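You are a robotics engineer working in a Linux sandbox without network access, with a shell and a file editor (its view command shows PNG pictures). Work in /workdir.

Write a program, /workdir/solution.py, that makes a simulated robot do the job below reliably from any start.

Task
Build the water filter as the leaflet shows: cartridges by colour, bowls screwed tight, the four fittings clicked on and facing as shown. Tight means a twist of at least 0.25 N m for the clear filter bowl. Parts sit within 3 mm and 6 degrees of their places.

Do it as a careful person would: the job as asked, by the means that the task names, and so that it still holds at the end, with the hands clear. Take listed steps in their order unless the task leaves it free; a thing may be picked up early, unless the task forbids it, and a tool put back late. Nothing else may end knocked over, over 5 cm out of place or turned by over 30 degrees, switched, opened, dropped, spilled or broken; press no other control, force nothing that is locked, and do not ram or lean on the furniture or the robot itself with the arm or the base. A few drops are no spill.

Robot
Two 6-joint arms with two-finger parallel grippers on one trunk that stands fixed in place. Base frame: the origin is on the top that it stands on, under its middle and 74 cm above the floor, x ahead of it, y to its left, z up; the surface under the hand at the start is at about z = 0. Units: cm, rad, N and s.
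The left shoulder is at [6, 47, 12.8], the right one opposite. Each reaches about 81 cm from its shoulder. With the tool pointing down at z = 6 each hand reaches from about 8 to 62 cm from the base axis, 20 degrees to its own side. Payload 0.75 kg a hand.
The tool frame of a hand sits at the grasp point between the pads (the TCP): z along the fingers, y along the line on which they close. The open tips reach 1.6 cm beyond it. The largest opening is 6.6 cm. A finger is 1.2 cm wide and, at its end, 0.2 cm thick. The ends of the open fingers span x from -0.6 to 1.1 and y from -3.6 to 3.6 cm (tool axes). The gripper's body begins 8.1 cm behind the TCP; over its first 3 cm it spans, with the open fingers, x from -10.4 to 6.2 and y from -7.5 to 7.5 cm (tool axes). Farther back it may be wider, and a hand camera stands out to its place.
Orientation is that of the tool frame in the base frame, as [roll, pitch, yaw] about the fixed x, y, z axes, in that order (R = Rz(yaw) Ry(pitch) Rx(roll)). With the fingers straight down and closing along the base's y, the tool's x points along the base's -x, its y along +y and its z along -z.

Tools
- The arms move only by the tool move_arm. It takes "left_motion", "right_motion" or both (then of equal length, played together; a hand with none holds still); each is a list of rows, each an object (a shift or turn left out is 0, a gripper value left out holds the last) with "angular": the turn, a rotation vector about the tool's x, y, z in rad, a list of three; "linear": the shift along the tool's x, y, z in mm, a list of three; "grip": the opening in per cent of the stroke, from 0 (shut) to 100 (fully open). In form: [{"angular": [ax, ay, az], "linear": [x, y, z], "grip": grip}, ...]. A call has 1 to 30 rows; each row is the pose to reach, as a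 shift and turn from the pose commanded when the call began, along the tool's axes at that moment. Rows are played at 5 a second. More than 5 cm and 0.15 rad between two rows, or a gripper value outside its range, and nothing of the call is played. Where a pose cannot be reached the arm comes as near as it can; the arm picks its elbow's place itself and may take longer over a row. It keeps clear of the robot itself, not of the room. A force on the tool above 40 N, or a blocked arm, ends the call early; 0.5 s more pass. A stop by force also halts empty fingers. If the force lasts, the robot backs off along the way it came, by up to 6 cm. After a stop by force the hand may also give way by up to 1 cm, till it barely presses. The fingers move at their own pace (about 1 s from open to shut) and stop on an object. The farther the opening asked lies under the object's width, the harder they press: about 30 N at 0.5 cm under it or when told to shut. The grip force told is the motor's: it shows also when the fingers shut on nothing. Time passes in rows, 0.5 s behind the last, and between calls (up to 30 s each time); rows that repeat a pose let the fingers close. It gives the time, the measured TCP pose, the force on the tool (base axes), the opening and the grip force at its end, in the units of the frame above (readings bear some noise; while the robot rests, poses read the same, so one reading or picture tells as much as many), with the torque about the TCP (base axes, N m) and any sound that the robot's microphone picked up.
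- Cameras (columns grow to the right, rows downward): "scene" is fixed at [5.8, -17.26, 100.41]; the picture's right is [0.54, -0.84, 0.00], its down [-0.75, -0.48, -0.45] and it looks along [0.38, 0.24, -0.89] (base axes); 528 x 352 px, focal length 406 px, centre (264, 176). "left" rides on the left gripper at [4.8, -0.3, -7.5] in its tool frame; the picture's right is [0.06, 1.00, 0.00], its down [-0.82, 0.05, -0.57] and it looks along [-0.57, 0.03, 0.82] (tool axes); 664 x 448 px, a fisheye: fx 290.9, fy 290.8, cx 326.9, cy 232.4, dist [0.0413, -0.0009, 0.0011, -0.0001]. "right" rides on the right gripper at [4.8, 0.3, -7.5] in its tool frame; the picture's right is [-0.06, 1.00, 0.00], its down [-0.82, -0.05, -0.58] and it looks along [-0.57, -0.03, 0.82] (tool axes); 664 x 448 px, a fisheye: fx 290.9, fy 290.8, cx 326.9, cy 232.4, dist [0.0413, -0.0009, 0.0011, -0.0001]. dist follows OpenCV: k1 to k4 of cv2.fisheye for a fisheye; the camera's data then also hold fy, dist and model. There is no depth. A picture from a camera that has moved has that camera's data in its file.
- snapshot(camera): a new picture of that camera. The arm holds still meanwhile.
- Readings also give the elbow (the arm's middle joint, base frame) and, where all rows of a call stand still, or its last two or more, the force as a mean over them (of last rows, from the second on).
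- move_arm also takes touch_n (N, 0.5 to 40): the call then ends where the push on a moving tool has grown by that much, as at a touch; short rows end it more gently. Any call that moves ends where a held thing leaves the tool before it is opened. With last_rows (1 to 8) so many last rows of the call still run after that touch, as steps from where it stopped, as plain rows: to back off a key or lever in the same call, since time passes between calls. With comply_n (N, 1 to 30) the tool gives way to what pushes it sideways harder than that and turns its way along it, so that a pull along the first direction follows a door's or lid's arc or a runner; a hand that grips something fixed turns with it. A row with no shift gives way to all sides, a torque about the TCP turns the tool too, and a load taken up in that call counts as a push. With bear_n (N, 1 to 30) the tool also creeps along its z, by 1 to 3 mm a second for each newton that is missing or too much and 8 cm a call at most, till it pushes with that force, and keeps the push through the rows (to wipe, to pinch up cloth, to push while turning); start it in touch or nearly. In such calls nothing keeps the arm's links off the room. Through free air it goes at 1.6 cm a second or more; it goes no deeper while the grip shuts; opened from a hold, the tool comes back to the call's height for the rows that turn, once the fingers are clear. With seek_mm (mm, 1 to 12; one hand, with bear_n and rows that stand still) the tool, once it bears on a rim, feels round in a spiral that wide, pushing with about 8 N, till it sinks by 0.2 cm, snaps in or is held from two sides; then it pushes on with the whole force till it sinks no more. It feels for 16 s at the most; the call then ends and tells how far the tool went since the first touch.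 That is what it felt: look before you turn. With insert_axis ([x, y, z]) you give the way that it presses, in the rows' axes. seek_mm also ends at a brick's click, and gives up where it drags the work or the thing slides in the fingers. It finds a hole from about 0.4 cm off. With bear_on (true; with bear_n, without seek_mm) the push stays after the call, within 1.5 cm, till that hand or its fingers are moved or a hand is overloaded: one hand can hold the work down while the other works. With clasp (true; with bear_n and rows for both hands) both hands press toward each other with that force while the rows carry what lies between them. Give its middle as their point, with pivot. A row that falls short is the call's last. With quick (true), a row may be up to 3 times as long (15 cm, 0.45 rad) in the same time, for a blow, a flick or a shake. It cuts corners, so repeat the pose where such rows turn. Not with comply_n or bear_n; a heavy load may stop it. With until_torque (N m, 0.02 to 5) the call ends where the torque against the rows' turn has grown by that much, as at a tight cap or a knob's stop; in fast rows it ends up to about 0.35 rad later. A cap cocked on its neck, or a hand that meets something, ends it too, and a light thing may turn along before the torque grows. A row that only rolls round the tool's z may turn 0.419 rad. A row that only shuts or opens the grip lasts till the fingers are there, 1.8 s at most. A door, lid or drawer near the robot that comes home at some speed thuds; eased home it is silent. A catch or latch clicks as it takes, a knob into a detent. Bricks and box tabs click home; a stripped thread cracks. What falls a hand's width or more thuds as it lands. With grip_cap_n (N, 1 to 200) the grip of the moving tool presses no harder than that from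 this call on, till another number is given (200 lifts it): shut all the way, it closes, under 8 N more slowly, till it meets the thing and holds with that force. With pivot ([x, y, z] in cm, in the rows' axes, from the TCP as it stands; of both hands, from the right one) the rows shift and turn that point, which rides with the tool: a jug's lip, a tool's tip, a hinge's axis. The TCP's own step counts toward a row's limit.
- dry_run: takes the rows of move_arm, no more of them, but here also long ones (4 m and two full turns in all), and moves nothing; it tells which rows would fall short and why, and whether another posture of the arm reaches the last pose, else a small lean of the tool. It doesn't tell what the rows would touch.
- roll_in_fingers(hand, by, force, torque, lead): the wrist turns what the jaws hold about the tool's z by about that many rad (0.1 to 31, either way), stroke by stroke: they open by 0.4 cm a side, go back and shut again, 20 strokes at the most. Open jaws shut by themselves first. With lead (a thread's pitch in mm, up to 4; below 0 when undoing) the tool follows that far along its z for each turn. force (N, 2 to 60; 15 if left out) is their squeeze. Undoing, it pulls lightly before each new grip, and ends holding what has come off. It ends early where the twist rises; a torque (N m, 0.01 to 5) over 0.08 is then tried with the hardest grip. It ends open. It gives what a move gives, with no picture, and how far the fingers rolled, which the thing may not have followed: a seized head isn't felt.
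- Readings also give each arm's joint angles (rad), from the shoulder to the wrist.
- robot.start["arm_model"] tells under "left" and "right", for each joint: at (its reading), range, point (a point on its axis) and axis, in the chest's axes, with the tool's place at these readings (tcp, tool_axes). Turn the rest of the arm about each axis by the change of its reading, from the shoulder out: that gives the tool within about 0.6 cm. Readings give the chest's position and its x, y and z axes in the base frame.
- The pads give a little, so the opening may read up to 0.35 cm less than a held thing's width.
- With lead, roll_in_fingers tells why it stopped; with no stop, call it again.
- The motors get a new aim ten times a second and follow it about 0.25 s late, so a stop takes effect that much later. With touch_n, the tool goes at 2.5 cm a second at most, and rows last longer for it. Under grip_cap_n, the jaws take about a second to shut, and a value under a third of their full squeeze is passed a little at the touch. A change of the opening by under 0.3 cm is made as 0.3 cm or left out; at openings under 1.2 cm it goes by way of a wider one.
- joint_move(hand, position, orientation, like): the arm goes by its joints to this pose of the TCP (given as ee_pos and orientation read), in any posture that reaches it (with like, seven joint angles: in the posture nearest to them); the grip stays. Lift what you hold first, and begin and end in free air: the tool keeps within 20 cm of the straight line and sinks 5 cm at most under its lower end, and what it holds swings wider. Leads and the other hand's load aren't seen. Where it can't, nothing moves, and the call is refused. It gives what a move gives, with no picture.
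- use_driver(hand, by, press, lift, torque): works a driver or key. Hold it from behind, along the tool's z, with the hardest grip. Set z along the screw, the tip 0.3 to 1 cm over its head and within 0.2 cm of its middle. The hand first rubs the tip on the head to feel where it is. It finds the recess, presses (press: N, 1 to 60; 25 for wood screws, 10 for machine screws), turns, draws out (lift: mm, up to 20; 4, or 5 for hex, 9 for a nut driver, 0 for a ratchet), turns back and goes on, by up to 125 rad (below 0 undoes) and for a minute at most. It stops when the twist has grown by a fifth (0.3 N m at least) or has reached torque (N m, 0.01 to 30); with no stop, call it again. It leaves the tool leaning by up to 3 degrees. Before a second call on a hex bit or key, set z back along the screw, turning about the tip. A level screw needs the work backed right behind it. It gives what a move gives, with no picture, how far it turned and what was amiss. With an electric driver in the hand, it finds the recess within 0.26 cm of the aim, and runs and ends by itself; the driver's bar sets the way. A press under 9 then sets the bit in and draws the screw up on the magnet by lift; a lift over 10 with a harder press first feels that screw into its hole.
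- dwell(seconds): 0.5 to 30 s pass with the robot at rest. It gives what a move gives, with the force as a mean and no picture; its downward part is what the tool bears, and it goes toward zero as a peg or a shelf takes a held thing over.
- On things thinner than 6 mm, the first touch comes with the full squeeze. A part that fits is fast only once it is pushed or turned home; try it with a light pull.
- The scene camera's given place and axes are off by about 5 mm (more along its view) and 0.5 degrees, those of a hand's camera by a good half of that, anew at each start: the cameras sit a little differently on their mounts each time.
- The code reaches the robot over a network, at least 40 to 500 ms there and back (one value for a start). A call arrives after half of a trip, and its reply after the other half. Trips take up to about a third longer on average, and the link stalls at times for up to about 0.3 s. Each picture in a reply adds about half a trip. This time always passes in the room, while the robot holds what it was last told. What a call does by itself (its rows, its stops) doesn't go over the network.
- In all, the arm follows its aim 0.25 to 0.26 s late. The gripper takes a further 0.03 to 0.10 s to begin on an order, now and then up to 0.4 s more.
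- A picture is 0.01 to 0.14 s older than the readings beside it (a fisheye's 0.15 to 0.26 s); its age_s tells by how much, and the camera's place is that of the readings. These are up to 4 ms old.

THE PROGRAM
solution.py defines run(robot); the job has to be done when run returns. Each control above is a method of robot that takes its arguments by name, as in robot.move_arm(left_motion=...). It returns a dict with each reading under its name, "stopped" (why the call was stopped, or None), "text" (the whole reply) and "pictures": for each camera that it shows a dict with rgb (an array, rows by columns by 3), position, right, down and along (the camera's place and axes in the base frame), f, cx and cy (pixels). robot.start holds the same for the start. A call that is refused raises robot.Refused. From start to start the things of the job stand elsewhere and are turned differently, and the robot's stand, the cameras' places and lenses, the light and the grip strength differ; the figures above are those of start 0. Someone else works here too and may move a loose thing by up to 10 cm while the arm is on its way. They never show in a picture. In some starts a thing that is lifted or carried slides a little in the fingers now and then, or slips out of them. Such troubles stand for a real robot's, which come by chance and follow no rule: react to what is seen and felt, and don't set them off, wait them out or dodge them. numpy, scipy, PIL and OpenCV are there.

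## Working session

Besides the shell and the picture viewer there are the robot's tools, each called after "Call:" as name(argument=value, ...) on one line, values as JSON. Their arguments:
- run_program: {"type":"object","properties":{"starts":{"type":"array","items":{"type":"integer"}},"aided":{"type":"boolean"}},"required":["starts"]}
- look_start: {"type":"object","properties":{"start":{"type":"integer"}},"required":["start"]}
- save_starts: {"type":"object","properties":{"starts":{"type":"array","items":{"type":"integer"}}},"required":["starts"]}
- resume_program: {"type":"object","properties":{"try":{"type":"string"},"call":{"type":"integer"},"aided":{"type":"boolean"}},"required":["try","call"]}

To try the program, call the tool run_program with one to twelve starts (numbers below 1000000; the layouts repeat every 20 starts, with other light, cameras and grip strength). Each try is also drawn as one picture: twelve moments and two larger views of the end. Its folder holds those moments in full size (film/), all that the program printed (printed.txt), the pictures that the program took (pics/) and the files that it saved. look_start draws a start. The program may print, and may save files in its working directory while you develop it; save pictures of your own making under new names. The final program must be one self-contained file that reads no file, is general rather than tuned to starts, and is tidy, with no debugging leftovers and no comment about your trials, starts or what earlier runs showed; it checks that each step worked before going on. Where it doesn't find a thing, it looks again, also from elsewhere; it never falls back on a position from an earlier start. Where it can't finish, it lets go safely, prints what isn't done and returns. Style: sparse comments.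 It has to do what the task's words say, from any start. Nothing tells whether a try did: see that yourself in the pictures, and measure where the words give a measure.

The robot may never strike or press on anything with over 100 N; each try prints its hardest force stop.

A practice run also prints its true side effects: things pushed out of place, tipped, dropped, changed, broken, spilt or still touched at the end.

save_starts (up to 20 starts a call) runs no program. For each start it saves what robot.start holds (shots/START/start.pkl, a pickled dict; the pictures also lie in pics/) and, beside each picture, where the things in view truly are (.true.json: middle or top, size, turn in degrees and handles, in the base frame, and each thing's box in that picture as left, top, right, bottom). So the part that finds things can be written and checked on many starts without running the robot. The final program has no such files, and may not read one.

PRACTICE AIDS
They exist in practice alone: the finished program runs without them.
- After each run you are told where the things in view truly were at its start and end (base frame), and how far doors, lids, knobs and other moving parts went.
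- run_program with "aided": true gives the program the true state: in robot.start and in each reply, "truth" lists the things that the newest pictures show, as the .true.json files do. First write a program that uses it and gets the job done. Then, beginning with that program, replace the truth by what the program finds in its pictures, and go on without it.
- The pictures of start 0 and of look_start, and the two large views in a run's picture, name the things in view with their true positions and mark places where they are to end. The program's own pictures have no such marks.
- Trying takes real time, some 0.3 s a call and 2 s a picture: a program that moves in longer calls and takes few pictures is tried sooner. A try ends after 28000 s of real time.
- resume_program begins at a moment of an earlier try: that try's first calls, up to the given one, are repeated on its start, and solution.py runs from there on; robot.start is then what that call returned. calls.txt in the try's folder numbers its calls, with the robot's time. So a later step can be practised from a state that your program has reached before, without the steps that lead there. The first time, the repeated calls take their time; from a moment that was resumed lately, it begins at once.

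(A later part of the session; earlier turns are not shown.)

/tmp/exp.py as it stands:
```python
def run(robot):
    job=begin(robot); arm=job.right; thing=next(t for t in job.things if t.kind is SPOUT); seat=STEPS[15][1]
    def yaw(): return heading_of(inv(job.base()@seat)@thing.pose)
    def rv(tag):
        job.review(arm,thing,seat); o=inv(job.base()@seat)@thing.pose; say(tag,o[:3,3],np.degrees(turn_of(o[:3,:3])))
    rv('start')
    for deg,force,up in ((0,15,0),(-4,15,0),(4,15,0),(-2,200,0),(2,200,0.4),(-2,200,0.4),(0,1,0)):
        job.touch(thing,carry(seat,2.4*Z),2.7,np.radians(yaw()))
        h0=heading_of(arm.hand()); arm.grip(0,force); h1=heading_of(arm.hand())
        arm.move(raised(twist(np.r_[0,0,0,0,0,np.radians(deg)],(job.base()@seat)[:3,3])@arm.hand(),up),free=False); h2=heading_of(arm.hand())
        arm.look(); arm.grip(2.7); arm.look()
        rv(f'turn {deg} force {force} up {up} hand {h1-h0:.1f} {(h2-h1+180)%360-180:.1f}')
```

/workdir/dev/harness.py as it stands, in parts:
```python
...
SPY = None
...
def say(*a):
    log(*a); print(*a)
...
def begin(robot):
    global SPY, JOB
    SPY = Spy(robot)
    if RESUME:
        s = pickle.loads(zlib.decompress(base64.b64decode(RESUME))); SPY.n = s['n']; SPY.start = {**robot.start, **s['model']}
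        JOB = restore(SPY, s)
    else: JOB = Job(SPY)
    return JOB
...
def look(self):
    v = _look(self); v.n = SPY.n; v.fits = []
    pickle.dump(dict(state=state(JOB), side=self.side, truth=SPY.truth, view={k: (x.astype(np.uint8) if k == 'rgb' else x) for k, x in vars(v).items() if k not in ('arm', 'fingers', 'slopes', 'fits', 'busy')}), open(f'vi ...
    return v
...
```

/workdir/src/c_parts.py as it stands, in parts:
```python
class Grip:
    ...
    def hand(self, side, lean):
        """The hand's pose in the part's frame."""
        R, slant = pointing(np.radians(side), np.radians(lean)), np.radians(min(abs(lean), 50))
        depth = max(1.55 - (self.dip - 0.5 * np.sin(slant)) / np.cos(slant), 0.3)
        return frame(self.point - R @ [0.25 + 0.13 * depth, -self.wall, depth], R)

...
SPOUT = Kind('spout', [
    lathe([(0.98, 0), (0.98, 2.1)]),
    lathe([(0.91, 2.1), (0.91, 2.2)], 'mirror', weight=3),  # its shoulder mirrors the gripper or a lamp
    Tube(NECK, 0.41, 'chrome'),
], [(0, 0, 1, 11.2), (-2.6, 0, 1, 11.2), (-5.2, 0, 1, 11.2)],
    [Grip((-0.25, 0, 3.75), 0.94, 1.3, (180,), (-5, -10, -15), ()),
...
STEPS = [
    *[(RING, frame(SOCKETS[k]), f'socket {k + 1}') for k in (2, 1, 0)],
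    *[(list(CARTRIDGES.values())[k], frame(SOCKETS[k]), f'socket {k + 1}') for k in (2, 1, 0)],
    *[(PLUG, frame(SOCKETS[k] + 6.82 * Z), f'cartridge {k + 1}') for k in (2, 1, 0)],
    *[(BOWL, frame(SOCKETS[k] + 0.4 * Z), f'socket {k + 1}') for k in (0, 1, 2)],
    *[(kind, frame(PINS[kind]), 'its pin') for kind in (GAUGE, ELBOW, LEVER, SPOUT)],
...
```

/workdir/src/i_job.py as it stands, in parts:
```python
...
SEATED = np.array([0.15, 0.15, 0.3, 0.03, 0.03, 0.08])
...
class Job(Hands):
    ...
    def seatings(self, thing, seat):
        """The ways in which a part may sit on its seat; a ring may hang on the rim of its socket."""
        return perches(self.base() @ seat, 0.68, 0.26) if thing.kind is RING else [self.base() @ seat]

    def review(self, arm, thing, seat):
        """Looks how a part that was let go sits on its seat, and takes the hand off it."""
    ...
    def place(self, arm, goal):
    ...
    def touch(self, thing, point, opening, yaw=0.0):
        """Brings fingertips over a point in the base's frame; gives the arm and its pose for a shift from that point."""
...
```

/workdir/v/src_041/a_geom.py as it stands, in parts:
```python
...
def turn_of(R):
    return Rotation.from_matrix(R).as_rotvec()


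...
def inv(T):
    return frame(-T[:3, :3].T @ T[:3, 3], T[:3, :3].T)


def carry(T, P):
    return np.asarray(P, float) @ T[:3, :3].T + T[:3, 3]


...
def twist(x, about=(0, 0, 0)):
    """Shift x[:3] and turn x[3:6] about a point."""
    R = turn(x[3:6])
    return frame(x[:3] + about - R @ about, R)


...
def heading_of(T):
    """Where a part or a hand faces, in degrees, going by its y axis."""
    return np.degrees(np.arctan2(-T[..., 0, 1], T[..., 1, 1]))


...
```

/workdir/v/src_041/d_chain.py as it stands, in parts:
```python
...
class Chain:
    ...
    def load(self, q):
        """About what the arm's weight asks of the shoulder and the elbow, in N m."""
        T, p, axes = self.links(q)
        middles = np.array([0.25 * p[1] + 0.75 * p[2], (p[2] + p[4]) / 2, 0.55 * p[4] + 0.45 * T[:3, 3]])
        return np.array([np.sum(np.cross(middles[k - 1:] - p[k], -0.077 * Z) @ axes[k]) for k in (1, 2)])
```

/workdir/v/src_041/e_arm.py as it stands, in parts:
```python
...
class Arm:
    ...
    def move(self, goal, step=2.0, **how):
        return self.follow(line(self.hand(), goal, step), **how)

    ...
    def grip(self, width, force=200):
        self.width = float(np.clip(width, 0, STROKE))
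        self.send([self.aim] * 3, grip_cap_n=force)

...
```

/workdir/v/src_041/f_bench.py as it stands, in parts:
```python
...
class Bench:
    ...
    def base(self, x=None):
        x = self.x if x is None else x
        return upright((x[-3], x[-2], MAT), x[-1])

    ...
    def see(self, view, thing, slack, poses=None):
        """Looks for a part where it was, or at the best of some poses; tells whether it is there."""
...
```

```bash
cd /workdir; python3 -c "import pickle;pickle.dump(pickle.load(open('runs/042_start34/view_0176.pkl','rb'))['state'],open('/tmp/ck.pkl','wb'))"; python3 dev/build.py dev/harness.py /tmp/exp.py /tmp/ck.pkl; cat src/c_parts.py; cat src/e_arm.py
```

```text
resume at call 176
class Grip:
    """Where a part is taken: the pads close on `width` at `point`, and the tips go `dip` beyond it.

    The hand comes from one of the `sides`. With one of the `leans` it can take the part straight to its seat;
    the `spare` ones serve to move it about on the mat.
    """

    def __init__(self, point, width, dip, sides=range(-180, 180, 10), leans=range(0, 51, 5), spare=range(-130, 131, 10), wall=0.0):
        self.point, self.width, self.dip, self.leans = np.array(point, float), width, dip, leans
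        self.wall = wall  # how far to the side of the point the pads close
        self.opening = min(STROKE, width + (1.3 if wall else 1.8))
        self.pieces, self.play = None, np.array([1, 0.4, 1, 0.12, 0.3, 0.12])  # how it shows and shifts in the fingers
        self.ways = np.array(list(product(sides, sorted({*leans, *spare}))))
        self.poses, self.seating = np.array([self.hand(*way) for way in self.ways]), np.isin(self.ways[:, 1], leans)

    def hand(self, side, lean):
        """The hand's pose in the part's frame."""
        R, slant = pointing(np.radians(side), np.radians(lean)), np.radians(min(abs(lean), 50))
        depth = max(1.55 - (self.dip - 0.5 * np.sin(slant)) / np.cos(slant), 0.3)
        return frame(self.point - R @ [0.25 + 0.13 * depth, -self.wall, depth], R)

    def clears(self, points):
        """In which of the ways a part stays off the gripper's body and its camera."""
        P = carry_each(np.linalg.inv(self.poses), points)
        return np.all(P[..., 2] > np.where(P[..., 0] > 2, -5.5, -7.6), axis=1)


class Kind:
    """A sort of part. Its frame stands under its middle, with x away from the robot when it is fitted."""

    def __init__(self, name, pieces, posts, grips=(), ups=(Z,), rest=frame(), stand=(), mouth=1.3,
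                 faces=False, reversible=False, squeeze=200, pushes=(6,), pushed_at=None, clarity=0.55):
        self.name, self.pieces, self.grips, self.faces, self.reversible = name, pieces, grips, faces, reversible
        self.posts = np.array(posts, float)  # upright cylinders round it: x, y, radius, top
        self.stand = np.array(stand, float).reshape(-1, 4)  # the same for what it rests on in the kit
        self.rest = rest  # how it stands in the kit
        self.ups = unit(np.array(ups, float))  # the directions that can point up when it has fallen
        self.mouth = mouth  # how high over its seat it meets what takes it
        self.squeeze, self.pushes = squeeze, pushes  # the forces with which it is held and pushed on
        self.clarity = clarity  # the share of its outline that has to be seen
        self.points = np.vstack([piece.points for piece in pieces])
        self.middle = (self.points.min(0) + self.points.max(0)) / 2
        self.top = self.points[:, 2].max()
        self.clear = {grip: grip.clears(self.points) for grip in grips}
        self.pushed_at = pushed_at or (self.top, 0)  # the height and the opening at which fingertips push it home
        self.sidelong = pieces  # how it shows when it doesn't stand under the hand

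    def looks(self, T):
        return self.pieces if T[2, 2] > 0.5 else self.sidelong

    def heights(self, T):
        z = carry(T, self.points)[:, 2]
        return z.min(), z.max()

    def laid(self, R, spot):
        """Its pose when it is turned by R and touches down with its middle over a spot."""
        return frame(spot - R @ self.middle * [1, 1, 0] - Z * self.heights(frame(R=R))[0], R)

    def righted(self, T, before):
        """Of a part that is alike at both ends: the pose with its top up, or else with its foot nearer to where it was."""
        poses = [T] + [T @ twist(np.r_[0, 0, 0, np.pi, 0, 0], self.middle)] * self.reversible
        return min(poses, key=lambda T: norm((T - before)[:2, 3]) - 5 * T[2, 2])

    def falls(self):
        """The ways in which it can lie."""
        for up in self.ups:
            R = turn(unit(np.cross(up, Z) + 1e-6 * Y) * np.arccos(up[2]))
            count = 1 if abs(up[2]) == 1 and not self.faces else 18
            yield from (turn(Z * 2 * np.pi * k / count) @ R for k in range(count))


def cartridge(colour, name):
    return Kind(name + ' cartridge', [
        lathe([(1.84, 0), (1.84, 0.62)], 'white', weight=0.3),
        lathe([(1.8, 0.62), (1.8, 7.2)], colour),
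        lathe([(1.84, 7.2), (1.84, 7.8)], 'white'),
        lathe([(0.6, 7.8), (0.6, 7.81)], 'dark'),
    ], [(0, 0, 1.85, 7.8)], [Grip((0, 0, 6.2), 3.62, 1.5), Grip((0, 0, 3), 3.62, 1.5, leans=(), spare=ACROSS)], (Z, X),
        mouth=1.9, reversible=True, pushes=(6, 12, 20, 28), pushed_at=(7.8, 2.0))


STROKE = 6.6
CIRCLE = np.array([[np.cos(a), np.sin(a), 0] for a in np.linspace(0, 2 * np.pi, 49)])
ARCH = CIRCLE[:25, [0, 2, 1]]
NECK = np.vstack([2.2 * Z, 2.3 * ARCH[:13] + [-2.3, 0, 8.4], 1.5 * ARCH[12:] + [-3.73, 0, 9.2], [-5.23, 0, 8]])
PEG = [(0, 0, 0.45, 1.3)]
FRONT, FLANK, ANY_LEAN = (0, 180), (-90, 90), sorted(range(-50, 51, 5), key=abs)
ACROSS = (-110, -90, -70, 70, 90, 110)
TWIST = Grip((0, 0, 8.0), 5.4, 1.3, leans=range(0, 36, 5), spare=())
FOOT = Grip((0, 0, 0.8), 1.96, 0.9, range(-180, 180, 30), (), (-130, -110, -90, 90, 110, 130))

RING = Kind('seal ring', [
    Tube(2.62 * CIRCLE + 0.24 * Z, 0.24, 'red'),
], [(0, 0, 2.9, 0.5)], [Grip((0, 0, 0.24), 0.48, 0.7, spare=range(-50, 0, 10), wall=2.62)], rest=frame(0.74 * Z),
    mouth=1.45, reversible=True, squeeze=10, stand=[(x, y, 0.3, 0.74) for x in np.linspace(-2.8, 2.8, 12) for y in (-0.8, 0.8)])
CARTRIDGES = {'yellow': cartridge('yellow', 'yellow'), 'dark': cartridge('dark', 'black'), 'green': cartridge('green', 'green')}
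PLUG = Kind('end plug', [
    lathe([(0.45, 0), (0.55, 0.2), (0.55, 1.04)], 'blue', weight=0.3),
    lathe([(1.49, 1.04), (1.49, 1.32), (1.41, 1.4)], 'blue'),
    lathe([(0.79, 1.4), (0.79, 2.3), (0.69, 2.4)], 'blue'),
], [(0, 0, 1.5, 2.4)], [Grip((0, 0, 2.0), 1.58, 0.5), Grip((0, 0, 1.2), 2.98, 0.8, leans=())],
    (Z, (0.74, 0, 0.67), (0.82, 0, -0.57), -Z), frame(0.1 * Z), [(0, 0, 1, 1.14)], 1.1, pushes=(6, 12, 20, 28))
BOWL = Kind('bowl', [
    lathe([(2.9, 0), (2.9, 2.0)], 'band', sides=48),
    lathe([(2.75, 2.0), (2.7, 9.03), (2.4, 9.51), (1.7, 9.72)], 'glass', sides=48),
], [(0, 0, 2.9, 9.6)],
    [Grip((0, 0, 6.4), 5.4, 1.3, leans=range(0, 41, 5)), Grip((0, 0, 3.8), 5.4, 1.3, leans=(), spare=(-130, *ACROSS, 130)), TWIST],
    (Z, X, -Z), mouth=9.5)
ELBOW = Kind('inlet elbow', [
    lathe([(0.98, 0), (0.98, 2.92), (0.7, 3.2)], 'grey'),
    lathe([(0.8, 0), (0.8, 2.6)], 'grey', 2.4 * Z, Y),
    lathe([(0.64, 2.6), (0.64, 2.9)], 'blue', 2.4 * Z, Y),
], [(0, 0, 1, 3.2), (0, 2.0, 0.9, 3.2)], [Grip((0, 0.8, 2.4), 3.6, 1.2, FRONT, ANY_LEAN), FOOT],
    (Z, X, -X), stand=PEG, faces=True)
GAUGE = Kind('gauge', [
    lathe([(0.98, 0), (0.98, 2.1)], 'dark'),
    lathe([(1.56, 0.81), (1.69, 0.68), (1.69, -0.66), (1.56, -0.79)], 'dark', 3.7 * Z, X),
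    lathe([(1.49, -0.79), (1.49, -0.84)], 'white', 3.7 * Z, X),
], [(0, 0.8, 1, 5.4), (0, -0.8, 1, 5.4)],
    [Grip((0, 0, 3.7), 3.38, 1.2, FRONT, ANY_LEAN), Grip((0, 0, 3.7), 1.65, 1.2, FLANK, ()), FOOT],
    (Z, X, -X, (0, 1, 0.2), (0, -1, 0.2)), stand=PEG, faces=True)
LEVER = Kind('lever', [
    lathe([(0.975, 0), (0.975, 2.14)], 'red'),
    block((-3.4, -0.49, 2.0), (0.9, 0.49, 3.0), 'red', 0.29),
], [(0, 0, 1, 3), (-2.4, 0, 1, 3)],
    [Grip((0, 0, 1.5), 1.95, 1.0, FRONT, ANY_LEAN), Grip((-1.22, 0, 2.5), 4.33, 0.8, FLANK, ()), FOOT],
    (Z, (0.14, 1, 0), (0.14, -1, 0), -Z), stand=PEG, faces=True)
SPOUT = Kind('spout', [
    lathe([(0.98, 0), (0.98, 2.1)]),
    lathe([(0.91, 2.1), (0.91, 2.2)], 'mirror', weight=3),  # its shoulder mirrors the gripper or a lamp
    Tube(NECK, 0.41, 'chrome'),
], [(0, 0, 1, 11.2), (-2.6, 0, 1, 11.2), (-5.2, 0, 1, 11.2)],
    [Grip((-0.25, 0, 3.75), 0.94, 1.3, (180,), (-5, -10, -15), ()),
     Grip((0, 0, 4.5), 0.94, 0.8, FLANK, (-50, -45, 45, 50), [*range(-130, -30, 10), *range(40, 131, 10)]), FOOT],
    ((0.05, 1, -0.045), (0.05, -1, -0.045)), frame(0.1 * Z, turn((0.014, -0.097, -0.028))), PEG,
    mouth=1.5, faces=True, pushes=(3,), pushed_at=(2.2, 2.7), clarity=0.45)
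SPOUT.sidelong = [lathe([(0.98, 0), (0.98, 2.1)], 'chrome'), Tube(NECK, 0.36, 'chrome')]
SPOUT.grips[0].pieces = [*SPOUT.pieces[:2], Tube(NECK, 0.47, None)]
SPOUT.grips[0].play = np.array([1, 0.15, 0.3, 0.01, 0.01, 0.01])

SLAB = 2.6
COUNTER_FRONT, COUNTER_TOP, COUNTER_THINGS = 11.5, 14.0, 15.0  # the worktop behind the table, in the base's frame
SOCKETS = [np.array([2.4, y, SLAB]) for y in (8.6, 0, -8.6)]
PINS = {kind: np.array([-4.41, y, SLAB]) for kind, y in ((ELBOW, 11.6), (GAUGE, 4.3), (LEVER, -4.3), (SPOUT, -11.6))}
BASE = Kind('base', [
    block((-6.4, -13.8, 0.25), (6.4, 13.8, SLAB), 'white', 0.35, 0.5),
    *[block(s + [-5.007, -1.293, -0.01], s + [-3.313, 1.293, 0.01], c) for s, c in zip(SOCKETS, CARTRIDGES)],
    *[lathe([(0.487, 0), (0.487, 1.08), (0.365, 1.29)], 'yellow', p) for p in PINS.values()],
    *[lathe([(2.3, 0), (2.3, 1.4)], 'white', s, weight=0) for s in SOCKETS],
    *[lathe([(1.94, 1.415), (1.94, 1.425)], 'dark', s, weight=0.4) for s in SOCKETS],
], [(x, y, 3.4, SLAB) for x in (-3.5, 3.5) for y in np.linspace(-11, 11, 6)]
    + [(*s[:2], 2.3, SLAB + 1.9) for s in SOCKETS] + [(*p[:2], 0.5, SLAB + 1.3) for p in PINS.values()])

STEPS = [
    *[(RING, frame(SOCKETS[k]), f'socket {k + 1}') for k in (2, 1, 0)],
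    *[(list(CARTRIDGES.values())[k], frame(SOCKETS[k]), f'socket {k + 1}') for k in (2, 1, 0)],
    *[(PLUG, frame(SOCKETS[k] + 6.82 * Z), f'cartridge {k + 1}') for k in (2, 1, 0)],
    *[(BOWL, frame(SOCKETS[k] + 0.4 * Z), f'socket {k + 1}') for k in (0, 1, 2)],
    *[(kind, frame(PINS[kind]), 'its pin') for kind in (GAUGE, ELBOW, LEVER, SPOUT)],
]

FINGER = [
    (np.array([[0.945, 0.03, 1.552], [0.915, 0.18, 1.5], [-0.049, -0.007, 1.465], [1.692, 2.073, -2.5],
               [-1.47, 0.381, -2.5], [2.0, 0.15, -2.5], [-1.17, 1.2, -2.5]]), 'dark'),
    (np.array([[2.3, 0.1, -2.2], [2.0, 2.2, -2.2], [-1.5, 0.25, -2.2], [3.4, 0.1, -5.2], [-2.8, 0.55, -5.4],
               [3.4, 2.6, -5.2], [2.2, 2.6, -8], [-2.8, 0.55, -8], [-2.8, 2.6, -8], [2.2, 0.5, -8]]), None),
]
TIP = np.array([(x, y, z) for y in (0, 0.25) for x, z in ((0.95, 1.55), (0.6, 1.52), (0.3, 1.5), (-0.05, 1.47), (1.05, 1.15),
                                                          (-0.2, 1.07), (1.15, 0.75), (-0.35, 0.67), (1.35, 0), (-0.6, 0))])
SHANK = np.vstack([FINGER[0][0][3:], FINGER[1][0]])
HOUSING = np.array([(x, y, -8.1) for x in (-2.2, 2.2) for y in np.linspace(-7.5, 7.5, 9)]
                   + [(x, y, z) for x, z in ((6.2, -8.3), (5.2, -7.2)) for y in (-1, 1)]
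                   + [(x, y, z) for x, z in ((-10.4, -12), (-8.8, -10.5), (-6, -11), (-3.5, -9.3), (2.6, -12), (2.6, -16))
                      for y in (-2.4, 0, 2.4)] + [(x, y, z) for x in (-3.5, 3.5) for y in (-3.5, 3.5) for z in (-20, -24)])


def fingers(opening):
    return [Solid((points + Y * opening / 2) * [1, side, 1], colour) for side in (1, -1) for points, colour in FINGER]
MAT = 1.0

# Joint friction: how far each joint trails its aim, and the least step worth breaking it loose for.
TRAIL = np.array([2.2, 5.0, 6.5, 2.5, 5.5, 3.5]) * 1e-3
LEAST = np.array([0.6, 1.0, 1.0, 1.5, 1.5, 3.0]) * 1e-3
STIFFNESS = np.array([300, 240, 350, 80, 130, 80]) * 100  # N cm per rad


class Trouble(Exception):
    """A step didn't go as it should."""


class Refused(Trouble):
    """The robot would not make a move."""


def sounds(reply):
    return reply.get('text', '').partition('heard:')[2].partition('\n')[0]


def eased(rows):
    """Shares of a way that begin and end gently."""
    shares = np.linspace(0, 1, int(1.25 * rows) + 2)[1:]
    return shares - 0.08 * np.sin(2 * np.pi * shares)


def line(start, goal, step=2.0):
    way = gap(start, goal)
    return [twist(way * share, start[:3, 3]) @ start for share in eased(max(norm(way[:3]) / step, norm(way[3:]) / 0.09))]


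class Arm:
    """One arm. Poses of its hand are those of the real fingers, not of the readings."""

    def __init__(self, robot, side, errors):
        self.robot, self.side, self.chain = robot, side, Chain(robot.start, side)
        self.sign, self.x, self.snapped = self.chain.sign, errors, False
        self.take(robot.start)
        self.aim, self.aim_known = self.q, False
        self.bias = np.zeros((2, 6))
        self.told_mount = inv(self.chain.pose(self.q)) @ View(robot.start['pictures'][side]).read
        self.mount, self.mount_share = self.told_mount, 0
        self.width, self.held, self.grasp, self.hold = STROKE, None, None, None
        self.looked_from = np.zeros(3)

    def take(self, reply):
        def read(name):
            return np.array(reply[f'{self.side}_{name}'], float)

        tool = frame(read('ee_pos'), Rotation.from_euler('xyz', read('orientation')).as_matrix())
        self.q = self.chain.solve(tool, read('joint angles')[JOINTS])[0]
        self.opening, self.squeeze, self.torque = float(read('opening')), float(read('gripper_force')), read('torque')
        self.reply, self.stopped = reply, reply.get('stopped') or ''
        self.snapped |= 'snap' in sounds(reply)

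    def camera(self, q, x=None):
        x = self.x if x is None else x
        return twist(x[6:12], self.chain.shoulder) @ self.chain.pose(q + x[:6]) @ self.told_mount @ twist(x[12:18] + x[18:])

    def hand(self, q=None):
        return self.camera(self.q if q is None else q) @ inv(self.mount)

    def joints(self, hand, q):
        """The readings at which the hand has a pose, and by how much that is out of reach."""
        x = self.x
        tool = inv(twist(x[6:12], self.chain.shoulder)) @ hand @ self.mount @ inv(self.told_mount @ twist(x[12:18] + x[18:]))
        true, miss = self.chain.solve(tool, q + x[:6])
        return true - x[:6], miss

    def lag(self, q, way):
        """Where the joints come to rest, relative to their aims, after moving in the given ways."""
        load = self.chain.load(q)[0]
        middle, trail = self.bias.mean(0), TRAIL + (self.bias[0] - self.bias[1]) / 2
        middle[1:3] += 3.1e-3 * load + 3e-3, 6e-3
        trail[1] += 2.05e-3 * abs(load)
        return middle - way * trail

    def call(self, control, **how):
        """Runs a control that leaves the motors' aim unknown."""
        try:
            self.take(getattr(self.robot, control)(**how))
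        except self.robot.Refused as refusal:
            raise Refused(f'a move was refused ({refusal})')
        self.aim, self.aim_known = self.q - self.lag(self.q, 0), False
        if self.held and ('left the tool' in self.stopped or self.opening < min(self.grasp.width - 0.45, 0.7 * self.grasp.width)):
            thing = self.let_go()
            raise Trouble(f'the {thing.kind.name} left the fingers')
        return self.reply

    def let_go(self):
        thing, self.held = self.held, None
        thing.place(self.hand() @ self.hold)
        return thing

    def send(self, aims, **how):
        """Plays joint aims; tells whether all were played."""
        poses = [self.chain.pose(self.aim)]
        for aim in aims:
            last, step = poses[-1], gap(poses[-1], self.chain.pose(aim))
            parts = int(max(norm(step[:3]) / 4.8, norm(step[3:]) / 0.145)) + 1
            poses += [twist(step * (k + 1) / parts, last[:3, 3]) @ last for k in range(parts)]
        for first in range(0, len(poses) - 1, 30):
            steps = [inv(poses[first]) @ T for T in poses[first + 1:first + 31]]
            rows = [{'linear': (10 * T[:3, 3]).tolist(), 'angular': turn_of(T[:3, :3]).tolist(),
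                     'grip': 100 * self.width / STROKE} for T in steps]
            known = self.aim_known
            reply = self.call('move_arm', **{self.side + '_motion': rows}, **how)
            if reply['stopped'] or 'out of reach' in reply['text'] or 'bear_n' in how:
                return False
            self.aim, self.aim_known = aims[-1], known
        return True

    def jump(self, aim):
        """In free air: sets the motors' aim outright."""
        T = self.chain.pose(aim)
        try:
            self.call('joint_move', hand=self.side, position=T[:3, 3].tolist(), like=np.insert(aim, 2, 0).tolist(),
                      orientation=Rotation.from_matrix(T[:3, :3]).as_euler('xyz').tolist())
        except Refused:
            self.send([aim] * 2)
        else:
            self.aim, self.aim_known = aim, True
        if self.stopped:
            self.aim, self.aim_known = self.q - self.lag(self.q, 0), False
            raise Trouble(f'the {self.side} hand met something')

    def learn(self, goal, way, gain):
        off = gain * np.clip(self.q - goal, -0.012, 0.012) * (np.abs(way) == 1)
        self.bias += off * np.array([1 - 0.5 * way, 1 + 0.5 * way])

    def course(self, hands):
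        """The aims that lead the hand through poses against the joints' friction; where and how the joints arrive."""
        q, way, aims = self.q, np.zeros(6), []
        for hand in hands:
            goal, miss = self.joints(hand, q)
            if miss > 0.5:
                raise Trouble(f'the {self.side} arm cannot reach {hand[:3, 3].round()}')
            way, q = np.clip(way + (goal - q) / (2 * LEAST), -1, 1), goal
            aims.append(q - self.lag(q, way))
        return aims, q, way

    def follow(self, hands, free=True, **how):
        aims, q, way = self.course(hands)
        done = self.send(aims + aims[-1:] * 2 + [q - self.lag(q, 0)], **how)
        if done and free:
            self.learn(q, way, 0.1)
        return done

    def give(self, q, force, torque=0.0):
        """How far the joints yield when the hand pushes straight down and twists about the upright."""
        return self.chain.jacobian(q)[1].T @ np.r_[-force * Z, 100 * torque * Z] / STIFFNESS

    def press(self, goal, force):
        """Pushes straight down toward a pose, up to a force, and eases off again."""
        start = self.hand()
        shares = np.linspace(0, 1, 9)[1:]
        aims, q, _ = self.course([twist(gap(start, goal) * s, start[:3, 3]) @ start for s in shares])
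        give, rest = self.give(q, force), q - self.lag(q, 0)
        rising = [aim + s * give for aim, s in zip(aims, shares)]
        return self.send(rising + rising[-1:] * 3 + [rest + give / 2, rest])

    def move(self, goal, step=2.0, **how):
        return self.follow(line(self.hand(), goal, step), **how)

    def swing(self, goal):
        """Poses on the way to a goal along which the joints turn evenly."""
        way = self.joints(goal, self.chain.posture(goal))[0] - self.q
        rows = max(norm(gap(self.hand(), goal)[:3]) / 2, np.abs(way).max() / 0.09)
        return [self.hand(self.q + share * way) for share in eased(rows)]

    def settle(self, goal, within, point=(0, 0, 0), tries=4):
        """In free air: nudges the hand till a point that rides with it is where the goal puts it."""
        for nudges in range(tries + 1):
            hand = self.hand()
            off = carry(goal, point) - carry(hand, point)
            close = norm(off[:2]) < within * (1 + nudges / 4) and abs(off[2]) < 0.1 + within + 0.04 * nudges
            there = close and norm(gap(hand, goal)[3:]) < 0.02
            if there or nudges == tries:
                break
            q = self.joints(goal, self.q)[0]
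            way = np.sign(q - self.q) * (np.abs(q - self.q) > LEAST)
            self.jump(q - self.lag(q, way))
            self.learn(q, way, 0.2)
        if nudges:
            self.jump(self.q - self.lag(self.q, 0))
        return there

    def regain(self):
        if not self.aim_known:
            self.jump(self.aim)

    def relax(self):
        self.send([self.q - self.lag(self.q, 0)] * 2)

    def grip(self, width, force=200):
        self.width = float(np.clip(width, 0, STROKE))
        self.send([self.aim] * 3, grip_cap_n=force)

    def pinch(self):
        """Shuts the fingers lightly; where they overshoot, they open and try again."""
        wide = self.width
        self.grip(0, 1)
        for _ in range(4):
            if self.squeeze > 9:
                self.grip(wide)
                self.grip(0, 1)

    def look(self):
        reply = self.robot.snapshot(camera=self.side)
        view = View(reply['pictures'][self.side])
        self.snapped |= 'snap' in sounds(reply)
        self.q = view.q = self.chain.solve(view.read @ inv(self.told_mount), self.q)[0]
        view.arm, view.fingers = self, fingers(self.opening)
        return view

    def find_fingers(self, view):
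        """Measures where the camera sits on the hand."""
        spread = np.array([0.3, 0.3, 0.35, 0.005, 0.005, 0.005])
        fit = Fit(view, view.fingers, lambda x: twist(x * spread) @ inv(self.told_mount), 6, lambda T: [])
        if fit.share > max(self.mount_share, 0.8):
            self.mount, self.mount_share = inv(fit.place(fit.x)), fit.share
```

Call:
resume_program(try="runs/042_start34", call=176, aided=true)

```text
start 34: the program ran to its end; ended at 516 s after 95 calls; force stops 0; side effects: none; picture: runs/044_start34/film.png
truly, at the start (base frame, cm): water filter base middle [39.2, -2.4, 3.3], turned -93.0 degrees; red seal ring middle [28.0, 31.7, 2.0], turned -93.0 degrees; yellow filter cartridge middle [44.1, 23.4, 4.9], turned -93.0 degrees; blue end plug middle [36.5, 31.3, 2.3], turned -93.0 degrees; red seal ring middle [27.6, 24.3, 2.0], turned -93.0 degrees; black filter cartridge middle [44.5, 30.9, 4.9], turned -93.0 degrees; blue end plug middle [36.1, 23.8, 2.3], turned -93.0 degrees; red seal ring middle [27.2, 16.8, 2.0], turned -93.0 degrees; green filter cartridge middle [43.7, 15.9, 4.9], turned -93.0 degrees; blue end plug middle [35.7, 16.3, 2.3], turned -93.0 degrees; clear filter bowl middle [41.1, -22.5, 5.8], turned -93.0 degrees; clear filter bowl middle [40.6, -32.5, 5.8], turned -93.0 degrees; clear filter bowl middle [31.4, -35.5, 5.8], turned -93.0 degrees; grey inlet elbow middle [26.7, 7.1, 2.6], turned -93.0 degrees; filter gauge middle [26.2, -2.7, 3.7], turned -93.0 degrees; red filter lever middle [25.8, -11.2, 2.5], turned -93.0 degrees
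truly, at the end (base frame, cm): water filter base middle [39.2, -2.4, 3.3], turned -93.0 degrees; red seal ring middle [28.0, 31.7, 2.0], turned -93.0 degrees; yellow filter cartridge middle [44.1, 23.4, 4.9], turned -93.0 degrees; blue end plug middle [36.5, 31.3, 2.3], turned -93.0 degrees; red seal ring middle [27.6, 24.3, 2.0], turned -93.0 degrees; black filter cartridge middle [44.5, 30.9, 4.9], turned -93.0 degrees; blue end plug middle [36.1, 23.8, 2.3], turned -93.0 degrees; red seal ring middle [27.2, 16.8, 2.0], turned -93.0 degrees; green filter cartridge middle [43.7, 15.9, 4.9], turned -93.0 degrees; blue end plug middle [35.7, 16.3, 2.3], turned -93.0 degrees; clear filter bowl middle [41.1, -11.1, 8.8], turned 116.0 degrees; clear filter bowl middle [40.6, -32.5, 5.8], turned -93.0 degrees; clear filter bowl middle [31.4, -35.5, 5.8], turned -93.0 degrees; grey inlet elbow middle [26.7, 7.1, 2.6], turned -93.0 degrees; filter gauge middle [26.1, -2.7, 3.7], turned -93.0 degrees; red filter lever middle [25.8, -11.2, 2.5], turned -93.0 degrees
start [-0.21  0.02 -0.01] [0.   0.84 1.13]
turn 0 force 15 up 0 hand 0.0 0.0 [-0.23 -0.02  0.11] [0.06 0.74 3.5 ]
turn -4 force 15 up 0 hand 0.0 -3.8 [-0.27 -0.08  0.05] [-0.02  1.14  0.39]
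turn 4 force 15 up 0 hand 0.0 4.2 [-0.2  -0.04  0.27] [-0.37  0.55  4.17]
turn -2 force 200 up 0 hand -0.0 -2.1 [-0.22 -0.04  0.13] [-0.03  0.79  2.17]
turn 2 force 200 up 0.4 hand 0.0 2.0 [-0.26 -0.04  0.1 ] [-0.42  0.98  4.38]
turn -2 force 200 up 0.4 hand 0.0 -1.9 [-0.22  0.    0.1 ] [-0.28  0.65  1.92]
turn 0 force 1 up 0 hand 0.0 0.0 [-0.25 -0.04  0.1 ] [-0.25  0.98  3.72]
```

```bash
cd /workdir; cat > /tmp/exp.py <<'EOF'
def run(robot):
    job=begin(robot); arm=job.right; thing=next(t for t in job.things if t.kind is SPOUT); seat=STEPS[15][1]
    def yaw(): return heading_of(inv(job.base()@seat)@thing.pose)
    def rv(tag):
        job.review(arm,thing,seat); o=inv(job.base()@seat)@thing.pose; say(tag,SPY.n,SPY.clock,o[:3,3],np.degrees(turn_of(o[:3,:3])))
    def again(tag):
        view=job.look(arm); thing.place(job.base()@seat,SEATED); job.see(view,thing,0.05,job.seatings(thing,seat))
        o=inv(job.base()@seat)@thing.pose; say(tag,SPY.n,o[:3,3],np.degrees(turn_of(o[:3,:3])))
    def spin(deg):
        job.touch(thing,carry(seat,2.4*Z),2.7,np.radians(yaw()))
        arm.grip(0,15)
        arm.move(twist(np.r_[0,0,0,0,0,np.radians(deg)],(job.base()@seat)[:3,3])@arm.hand(),free=False)
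        arm.grip(2.7); rv(f'turn {deg}')
    rv('start'); SPY.dwell(seconds=15); again('15 s'); SPY.dwell(seconds=30); again('45 s')
    job.touch(thing,carry(seat,2.4*Z),2.7,np.radians(yaw())); rv('approach only')
    spin(-4); SPY.dwell(seconds=15); again('15 s'); SPY.dwell(seconds=30); again('45 s')
    spin(-4); spin(-4); SPY.dwell(seconds=30); again('30 s'); spin(0); spin(12); SPY.dwell(seconds=30); again('30 s'); spin(0)
EOF
python3 dev/build.py dev/harness.py /tmp/exp.py /tmp/ck.pkl; cat src/h_hands.py
```

```text
resume at call 176
SPINS = [upright((0, 0, 0), np.radians(a)) for a in range(-180, 180, 15)]
Take = namedtuple('Take', 'cost arm grip on lift goal')


def easiest(takes, *ends):
    """Of some takes, the one that leads most easily to one of the ends; it gets that end's goal."""
    options = [(take.cost + end[way].cost, take, end[way]) for end in ends for way, take in takes.items() if way in end]
    if options:
        cost, take, end = min(options, key=SCORE)
        return take._replace(cost=cost, goal=end.goal @ end.on @ inv(take.on))


class Hands(Scout):
    """Takes parts up and carries them. A take has the hand `on` its part, and the part's `goal` in the base's frame."""

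    def takes(self, thing, goal, seated=False):
        """The best take of a part at a pose for each arm, grip and lean, and for each side where its sides differ."""
        kind, posts, best = thing.kind, self.posts(thing), {}
        under, low = np.vstack([posts, self.stands]), 1.9 * (seated and kind is RING)
        under = under[aside(carry(self.base() @ goal, kind.middle), under) < 10]
        ground = np.clip(kind.heights(self.base() @ goal)[0], 0, MAT)
        for rank, grip in enumerate(kind.grips):
            hands = raised(self.base(), low) @ goal @ grip.poses
            allowed = kind.clear[grip] & (grip.seating | (not seated))
            steep = np.nonzero(allowed & (hands[:, 2, 2] < -0.47) & (np.abs(hands[:, 2, 1]) < 0.45))[0]
            hands = hands[steep]
            tips = carry_each(hands, np.vstack([both(TIP, grip.opening), both(TIP, grip.width)]))
            lifts = np.max(self.floor(tips, under, ground) + 0.02 - tips[..., 2], axis=-1, initial=0) * (not seated)
            hands = raised(hands, lifts)
            costs = 6 * rank + 6 * lifts + np.abs(175 - tilt_of(hands)) / 20 + np.abs(heading_of(hands)) / (60 if seated else 30)
            costs += sum(7 * np.exp(-np.sum(((hands - tried) * [1.6, 1.6, 1.6, 0.4]) ** 2, axis=(1, 2))) for tried in thing.tries)
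            for arm in self.arms:
                strains = self.strain(arm, hands, grip.opening, kind.mouth + 0.8 - low if seated else 4, posts)
                for k, cost, lift in zip(steep, costs + strains, lifts):
                    way = arm, grip, grip.ways[k, 1], grip.ways[k, 0] * kind.faces
                    if lift < grip.dip - 0.12 and cost < (best[way].cost if way in best else np.inf):
                        best[way] = Take(cost, arm, grip, grip.poses[k], lift, goal)
        return best

    def rests(self, thing, seat):
        """Where a part can be put down on its way, and what that costs. The spout stands only on its pin."""
        kind, base, posts = thing.kind, self.base(), np.vstack([self.posts(thing), self.stands])
        for strip in range(-28, 29, 8):
            spots = np.array([[x, y + strip, 0] for x in np.arange(-14, 5, 0.5) for y in np.arange(-4, 4, 0.5)])
            spot = spots[np.argmax(np.minimum(self.room(carry(base, spots), posts), 4.6) - 0.01 * np.abs(spots[:, 0] + 10))]
            for rest in (kind.laid(R, spot) for R in kind.falls()):
                room = self.room(carry(base @ rest, kind.points[::3]) * [1, 1, 0] + MAT * Z, posts).min()
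                if room > 0.3:
                    yield rest, 4 + 2 * max(0, 1.2 - room) + tilt_of(rest) / 30
        yield from ((seat @ spin, 6) for spin in SPINS if kind is SPOUT and abs(heading_of(spin)) < 125)

    def plan(self, thing, seat):
        """The first take on the easiest way to a seat. That way may lead over rests; its last carry counts threefold."""
        takes, seatings = self.takes(thing, inv(self.base()) @ thing.pose), self.takes(thing, seat, seated=True)

        def onward(takes, stops):
            direct = easiest(takes, seatings)
            options = direct and direct._replace(cost=3 * direct.cost), easiest(takes, stops)
            return min(filter(None, options), key=lambda take: take.cost, default=None)

        stops, best = {}, onward(takes, {})
        if best and best.cost < (21 if thing.kind is BOWL or tilt_of(thing.pose) > 30 else 60):
            return best
        rests = [(self.takes(thing, rest), cost) for rest, cost in self.rests(thing, seat)]
        for there, cost in 3 * rests:
            then = onward(there, stops)
            for way, take in there.items() if then else ():
                if way not in stops or take.cost + cost + then.cost < stops[way].cost:
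                    stops[way] = take._replace(cost=take.cost + cost + then.cost)
        return onward(takes, stops)

    def pick(self, thing, take):
        arm, grip, kind = take.arm, take.grip, thing.kind

        def goal(height):
            return raised(thing.pose @ take.on, take.lift + height)

        over = kind.heights(thing.pose)[1] + 2.6 - goal(0)[2, 3]
        thing.tries.append(goal(0))
        self.make_way(arm)
        arm.width = grip.opening
        self.travel(arm, goal(over))
        for height, slack in ((over, 0.8), (0.45, 0.25)):
            if height < over:
                arm.move(goal(height), step=0.8)
            if not self.see(self.look(arm), thing, slack) and kind.looks(thing.pose) is kind.pieces:
                raise Trouble(f'the {kind.name} is not where it was')
            arm.settle(goal(height), 0.2, tries=2)
        arm.settle(goal(0), 0.08, 1.0 * Z)
        arm.grip(0, kind.squeeze)
        if abs(arm.opening - grip.width + 0.1) > min(0.45, 0.5 * grip.width):
            raise Trouble(f'the fingers missed the {kind.name}')
        hold = inv(arm.hand()) @ thing.pose
        point, axis = carry(hold, grip.point), hold[:3, 2]
        centring = twist(np.r_[0, -grip.wall - point[1], 0, axis[1] * np.cross(Y, axis)], point)
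        arm.held, arm.grasp, arm.hold, thing.home = thing, grip, centring @ hold, thing.pose
        arm.move(raised(arm.hand(), 2.5), step=0.8)
        beyond = carry(inv(self.base()) @ thing.pose, kind.points)[:, 0].max() - COUNTER_FRONT + 1
        if beyond > 0:
            arm.move(frame(-beyond * X) @ arm.hand(), step=0.8)
        self.watch(arm, needed=True)
        thing.tries.pop()

    def watch(self, arm, needed=False):
        """Looks at the base and at the part in the hand. Held from the side, the chrome spout shows too little."""
        view, faint = self.look(arm), arm.held.kind is SPOUT and not arm.grasp.pieces
        if not (faint or self.see_held(view)) and needed and not self.see_held(self.look(arm)):
            raise Trouble(f'the {arm.held.kind.name} is not seen in the hand')

    def offset(self, arm, goal):
        """How far the held part is from a goal."""
        return (inv(self.base()) @ arm.hand() @ arm.hold - goal)[:3, 3]

    def centred(self, arm, goal, height):
        """The hand's pose that holds its part straight over a goal."""
        return raised(self.base() @ goal, height) @ inv(arm.hold)

    def align(self, arm, goal, height, within):
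        """Brings the held part over its goal by sight."""
        for patience in (1, 1, 1.5, 2, 2.5, 3):
            self.watch(arm, needed=True)
            if self.strain(arm, self.centred(arm, goal, height), arm.grasp.width, 0, self.posts()) == np.inf:
                raise Trouble(f'the {arm.held.kind.name} has slid too far in the fingers')
            off = self.offset(arm, goal) - height * Z
            close = norm(off[:2]) < 0.25 and abs(off[2]) < 0.5
            if arm.settle(self.centred(arm, goal, height), patience * within, arm.hold[:3, 3]) and close:
                return
        raise Trouble(f'the {arm.held.kind.name} would not line up')

    def sound(self, arm, goal):
        """Lowers the spout toward a pin. No picture tells how far it has slid down in the fingers, but an early touch does."""
        def touches(height):
            arm.move(self.centred(arm, goal, height), step=0.5, free=False)
            return self.offset(arm, goal)[2] > height + 0.25

        for _ in range(3):
            arm.move(raised(arm.hand(), 4.2 - self.offset(arm, goal)[2]), step=0.8)
            self.watch(arm)
            arm.settle(self.centred(arm, goal, 4.2), 0.1, arm.hold[:3, 3])
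            if not any(map(touches, (3.5, 2.85, 2.2, 1.55))):
                break
            slid, sight = self.offset(arm, goal)[2] - 1.35, carry(arm.hold, 2.2 * Z) - arm.mount[:3, 3]
            arm.hold = frame(-slid * sight / (sight @ arm.hold[:3, 2])) @ arm.hold
        arm.move(raised(arm.hand(), 2.1 - self.offset(arm, goal)[2]), step=0.8)

    def set_down(self, arm, goal):
        """Stands the held part on the mat or on its holder."""
        for height, move in ((5.5, self.travel), (1.6, Arm.move)):
            if arm.held.kind is SPOUT and tilt_of(goal) < 30 and height < 5:
                self.sound(arm, goal)
            move(arm, self.centred(arm, goal, height))
            self.watch(arm)
            arm.settle(self.centred(arm, goal, height), 0.08, arm.hold[:3, 3])
        arm.move(self.centred(arm, goal, 0.5), step=0.5, free=False)
        arm.press(self.centred(arm, goal, 0), 3)
        self.watch(arm)
        self.leave(arm, self.release(arm))

    def release(self, arm):
        thing = arm.let_go()
        arm.grip(arm.grasp.opening - 0.3)
        return thing

    def leave(self, arm, thing):
        """Lifts the open hand off a part."""
        hand = arm.hand()
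        arm.move(raised(hand, max(thing.kind.heights(thing.pose)[1] + 2.6 - hand[2, 3], 1)), step=0.8)

    def free_hands(self):
        """Puts back what is held, opens the fingers and lifts them clear."""
        for arm in self.arms:
            if arm.held:
                with suppress(Trouble):
                    self.set_down(arm, inv(self.base()) @ arm.held.pose)
            if arm.held:
                self.release(arm)
            if self.lowest(arm, arm.hand()) < HIGH - 2.2:
                arm.grip(arm.opening + 1.2)
                self.climb(arm, HIGH - 1.7)
```

Call:
resume_program(try="runs/042_start34", call=176, aided=true)

```text
start 34: the program ran to its end; ended at 668 s after 92 calls; force stops 0; side effects: none; picture: runs/045_start34/film.png
truly, at the start (base frame, cm): water filter base middle [39.2, -2.4, 3.3], turned -93.0 degrees; red seal ring middle [28.0, 31.7, 2.0], turned -93.0 degrees; yellow filter cartridge middle [44.1, 23.4, 4.9], turned -93.0 degrees; blue end plug middle [36.5, 31.3, 2.3], turned -93.0 degrees; red seal ring middle [27.6, 24.3, 2.0], turned -93.0 degrees; black filter cartridge middle [44.5, 30.9, 4.9], turned -93.0 degrees; blue end plug middle [36.1, 23.8, 2.3], turned -93.0 degrees; red seal ring middle [27.2, 16.8, 2.0], turned -93.0 degrees; green filter cartridge middle [43.7, 15.9, 4.9], turned -93.0 degrees; blue end plug middle [35.7, 16.3, 2.3], turned -93.0 degrees; clear filter bowl middle [41.1, -22.5, 5.8], turned -93.0 degrees; clear filter bowl middle [40.6, -32.5, 5.8], turned -93.0 degrees; clear filter bowl middle [31.4, -35.5, 5.8], turned -93.0 degrees; grey inlet elbow middle [26.7, 7.1, 2.6], turned -93.0 degrees; filter gauge middle [26.2, -2.7, 3.7], turned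 -93.0 degrees; red filter lever middle [25.8, -11.2, 2.5], turned -93.0 degrees
truly, at the end (base frame, cm): water filter base middle [39.2, -2.4, 3.3], turned -93.0 degrees; red seal ring middle [28.0, 31.7, 2.0], turned -93.0 degrees; yellow filter cartridge middle [44.1, 23.4, 4.9], turned -93.0 degrees; blue end plug middle [36.5, 31.3, 2.3], turned -93.0 degrees; red seal ring middle [27.6, 24.3, 2.0], turned -93.0 degrees; black filter cartridge middle [44.5, 30.9, 4.9], turned -93.0 degrees; blue end plug middle [36.1, 23.8, 2.3], turned -93.0 degrees; red seal ring middle [27.2, 16.8, 2.0], turned -93.0 degrees; green filter cartridge middle [43.7, 15.9, 4.9], turned -93.0 degrees; blue end plug middle [35.7, 16.3, 2.3], turned -93.0 degrees; clear filter bowl middle [41.1, -11.1, 8.8], turned 116.0 degrees; clear filter bowl middle [40.6, -32.5, 5.8], turned -93.0 degrees; clear filter bowl middle [31.4, -35.5, 5.8], turned -93.0 degrees; grey inlet elbow middle [26.7, 7.1, 2.6], turned -93.0 degrees; filter gauge middle [26.1, -2.7, 3.7], turned -93.0 degrees; red filter lever middle [25.8, -11.2, 2.5], turned -93.0 degrees
start 178 391.6 [-0.21  0.02 -0.01] [0.   0.84 1.13]
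15 s 180 [-0.29 -0.09  0.06] [-0.55  1.34  1.07]
45 s 182 [-0.26 -0.03  0.09] [-0.25  0.92  1.19]
approach only 191 451.8 [-0.31 -0.05  0.02] [-0.45  1.5   1.44]
turn -4 202 469.4 [-0.29 -0.07  0.01] [-0.09  1.31  0.83]
15 s 204 [-0.28 -0.06  0.04] [0.03 1.14 0.48]
45 s 206 [-0.28 -0.09  0.02] [-0.14  1.12  0.68]
turn -4 220 536.0 [-0.23 -0.04  0.11] [ 0.03  0.76 -2.03]
turn -4 231 553.3 [-0.27 -0.05  0.12] [ 0.53  1.08 -4.92]
30 s 233 [-0.25 -0.06  0.15] [ 0.5   0.97 -4.89]
turn 0 244 601.6 [-0.26 -0.06  0.16] [ 0.32  1.   -4.41]
turn 12 255 619.6 [-0.25 -0.05  0.11] [-0.15  1.04  5.75]
30 s 257 [-0.19  0.01  0.03] [0.21 0.82 5.58]
turn 0 268 667.8 [-0.22 -0.05  0.11] [0.5  1.03 7.9 ]
```

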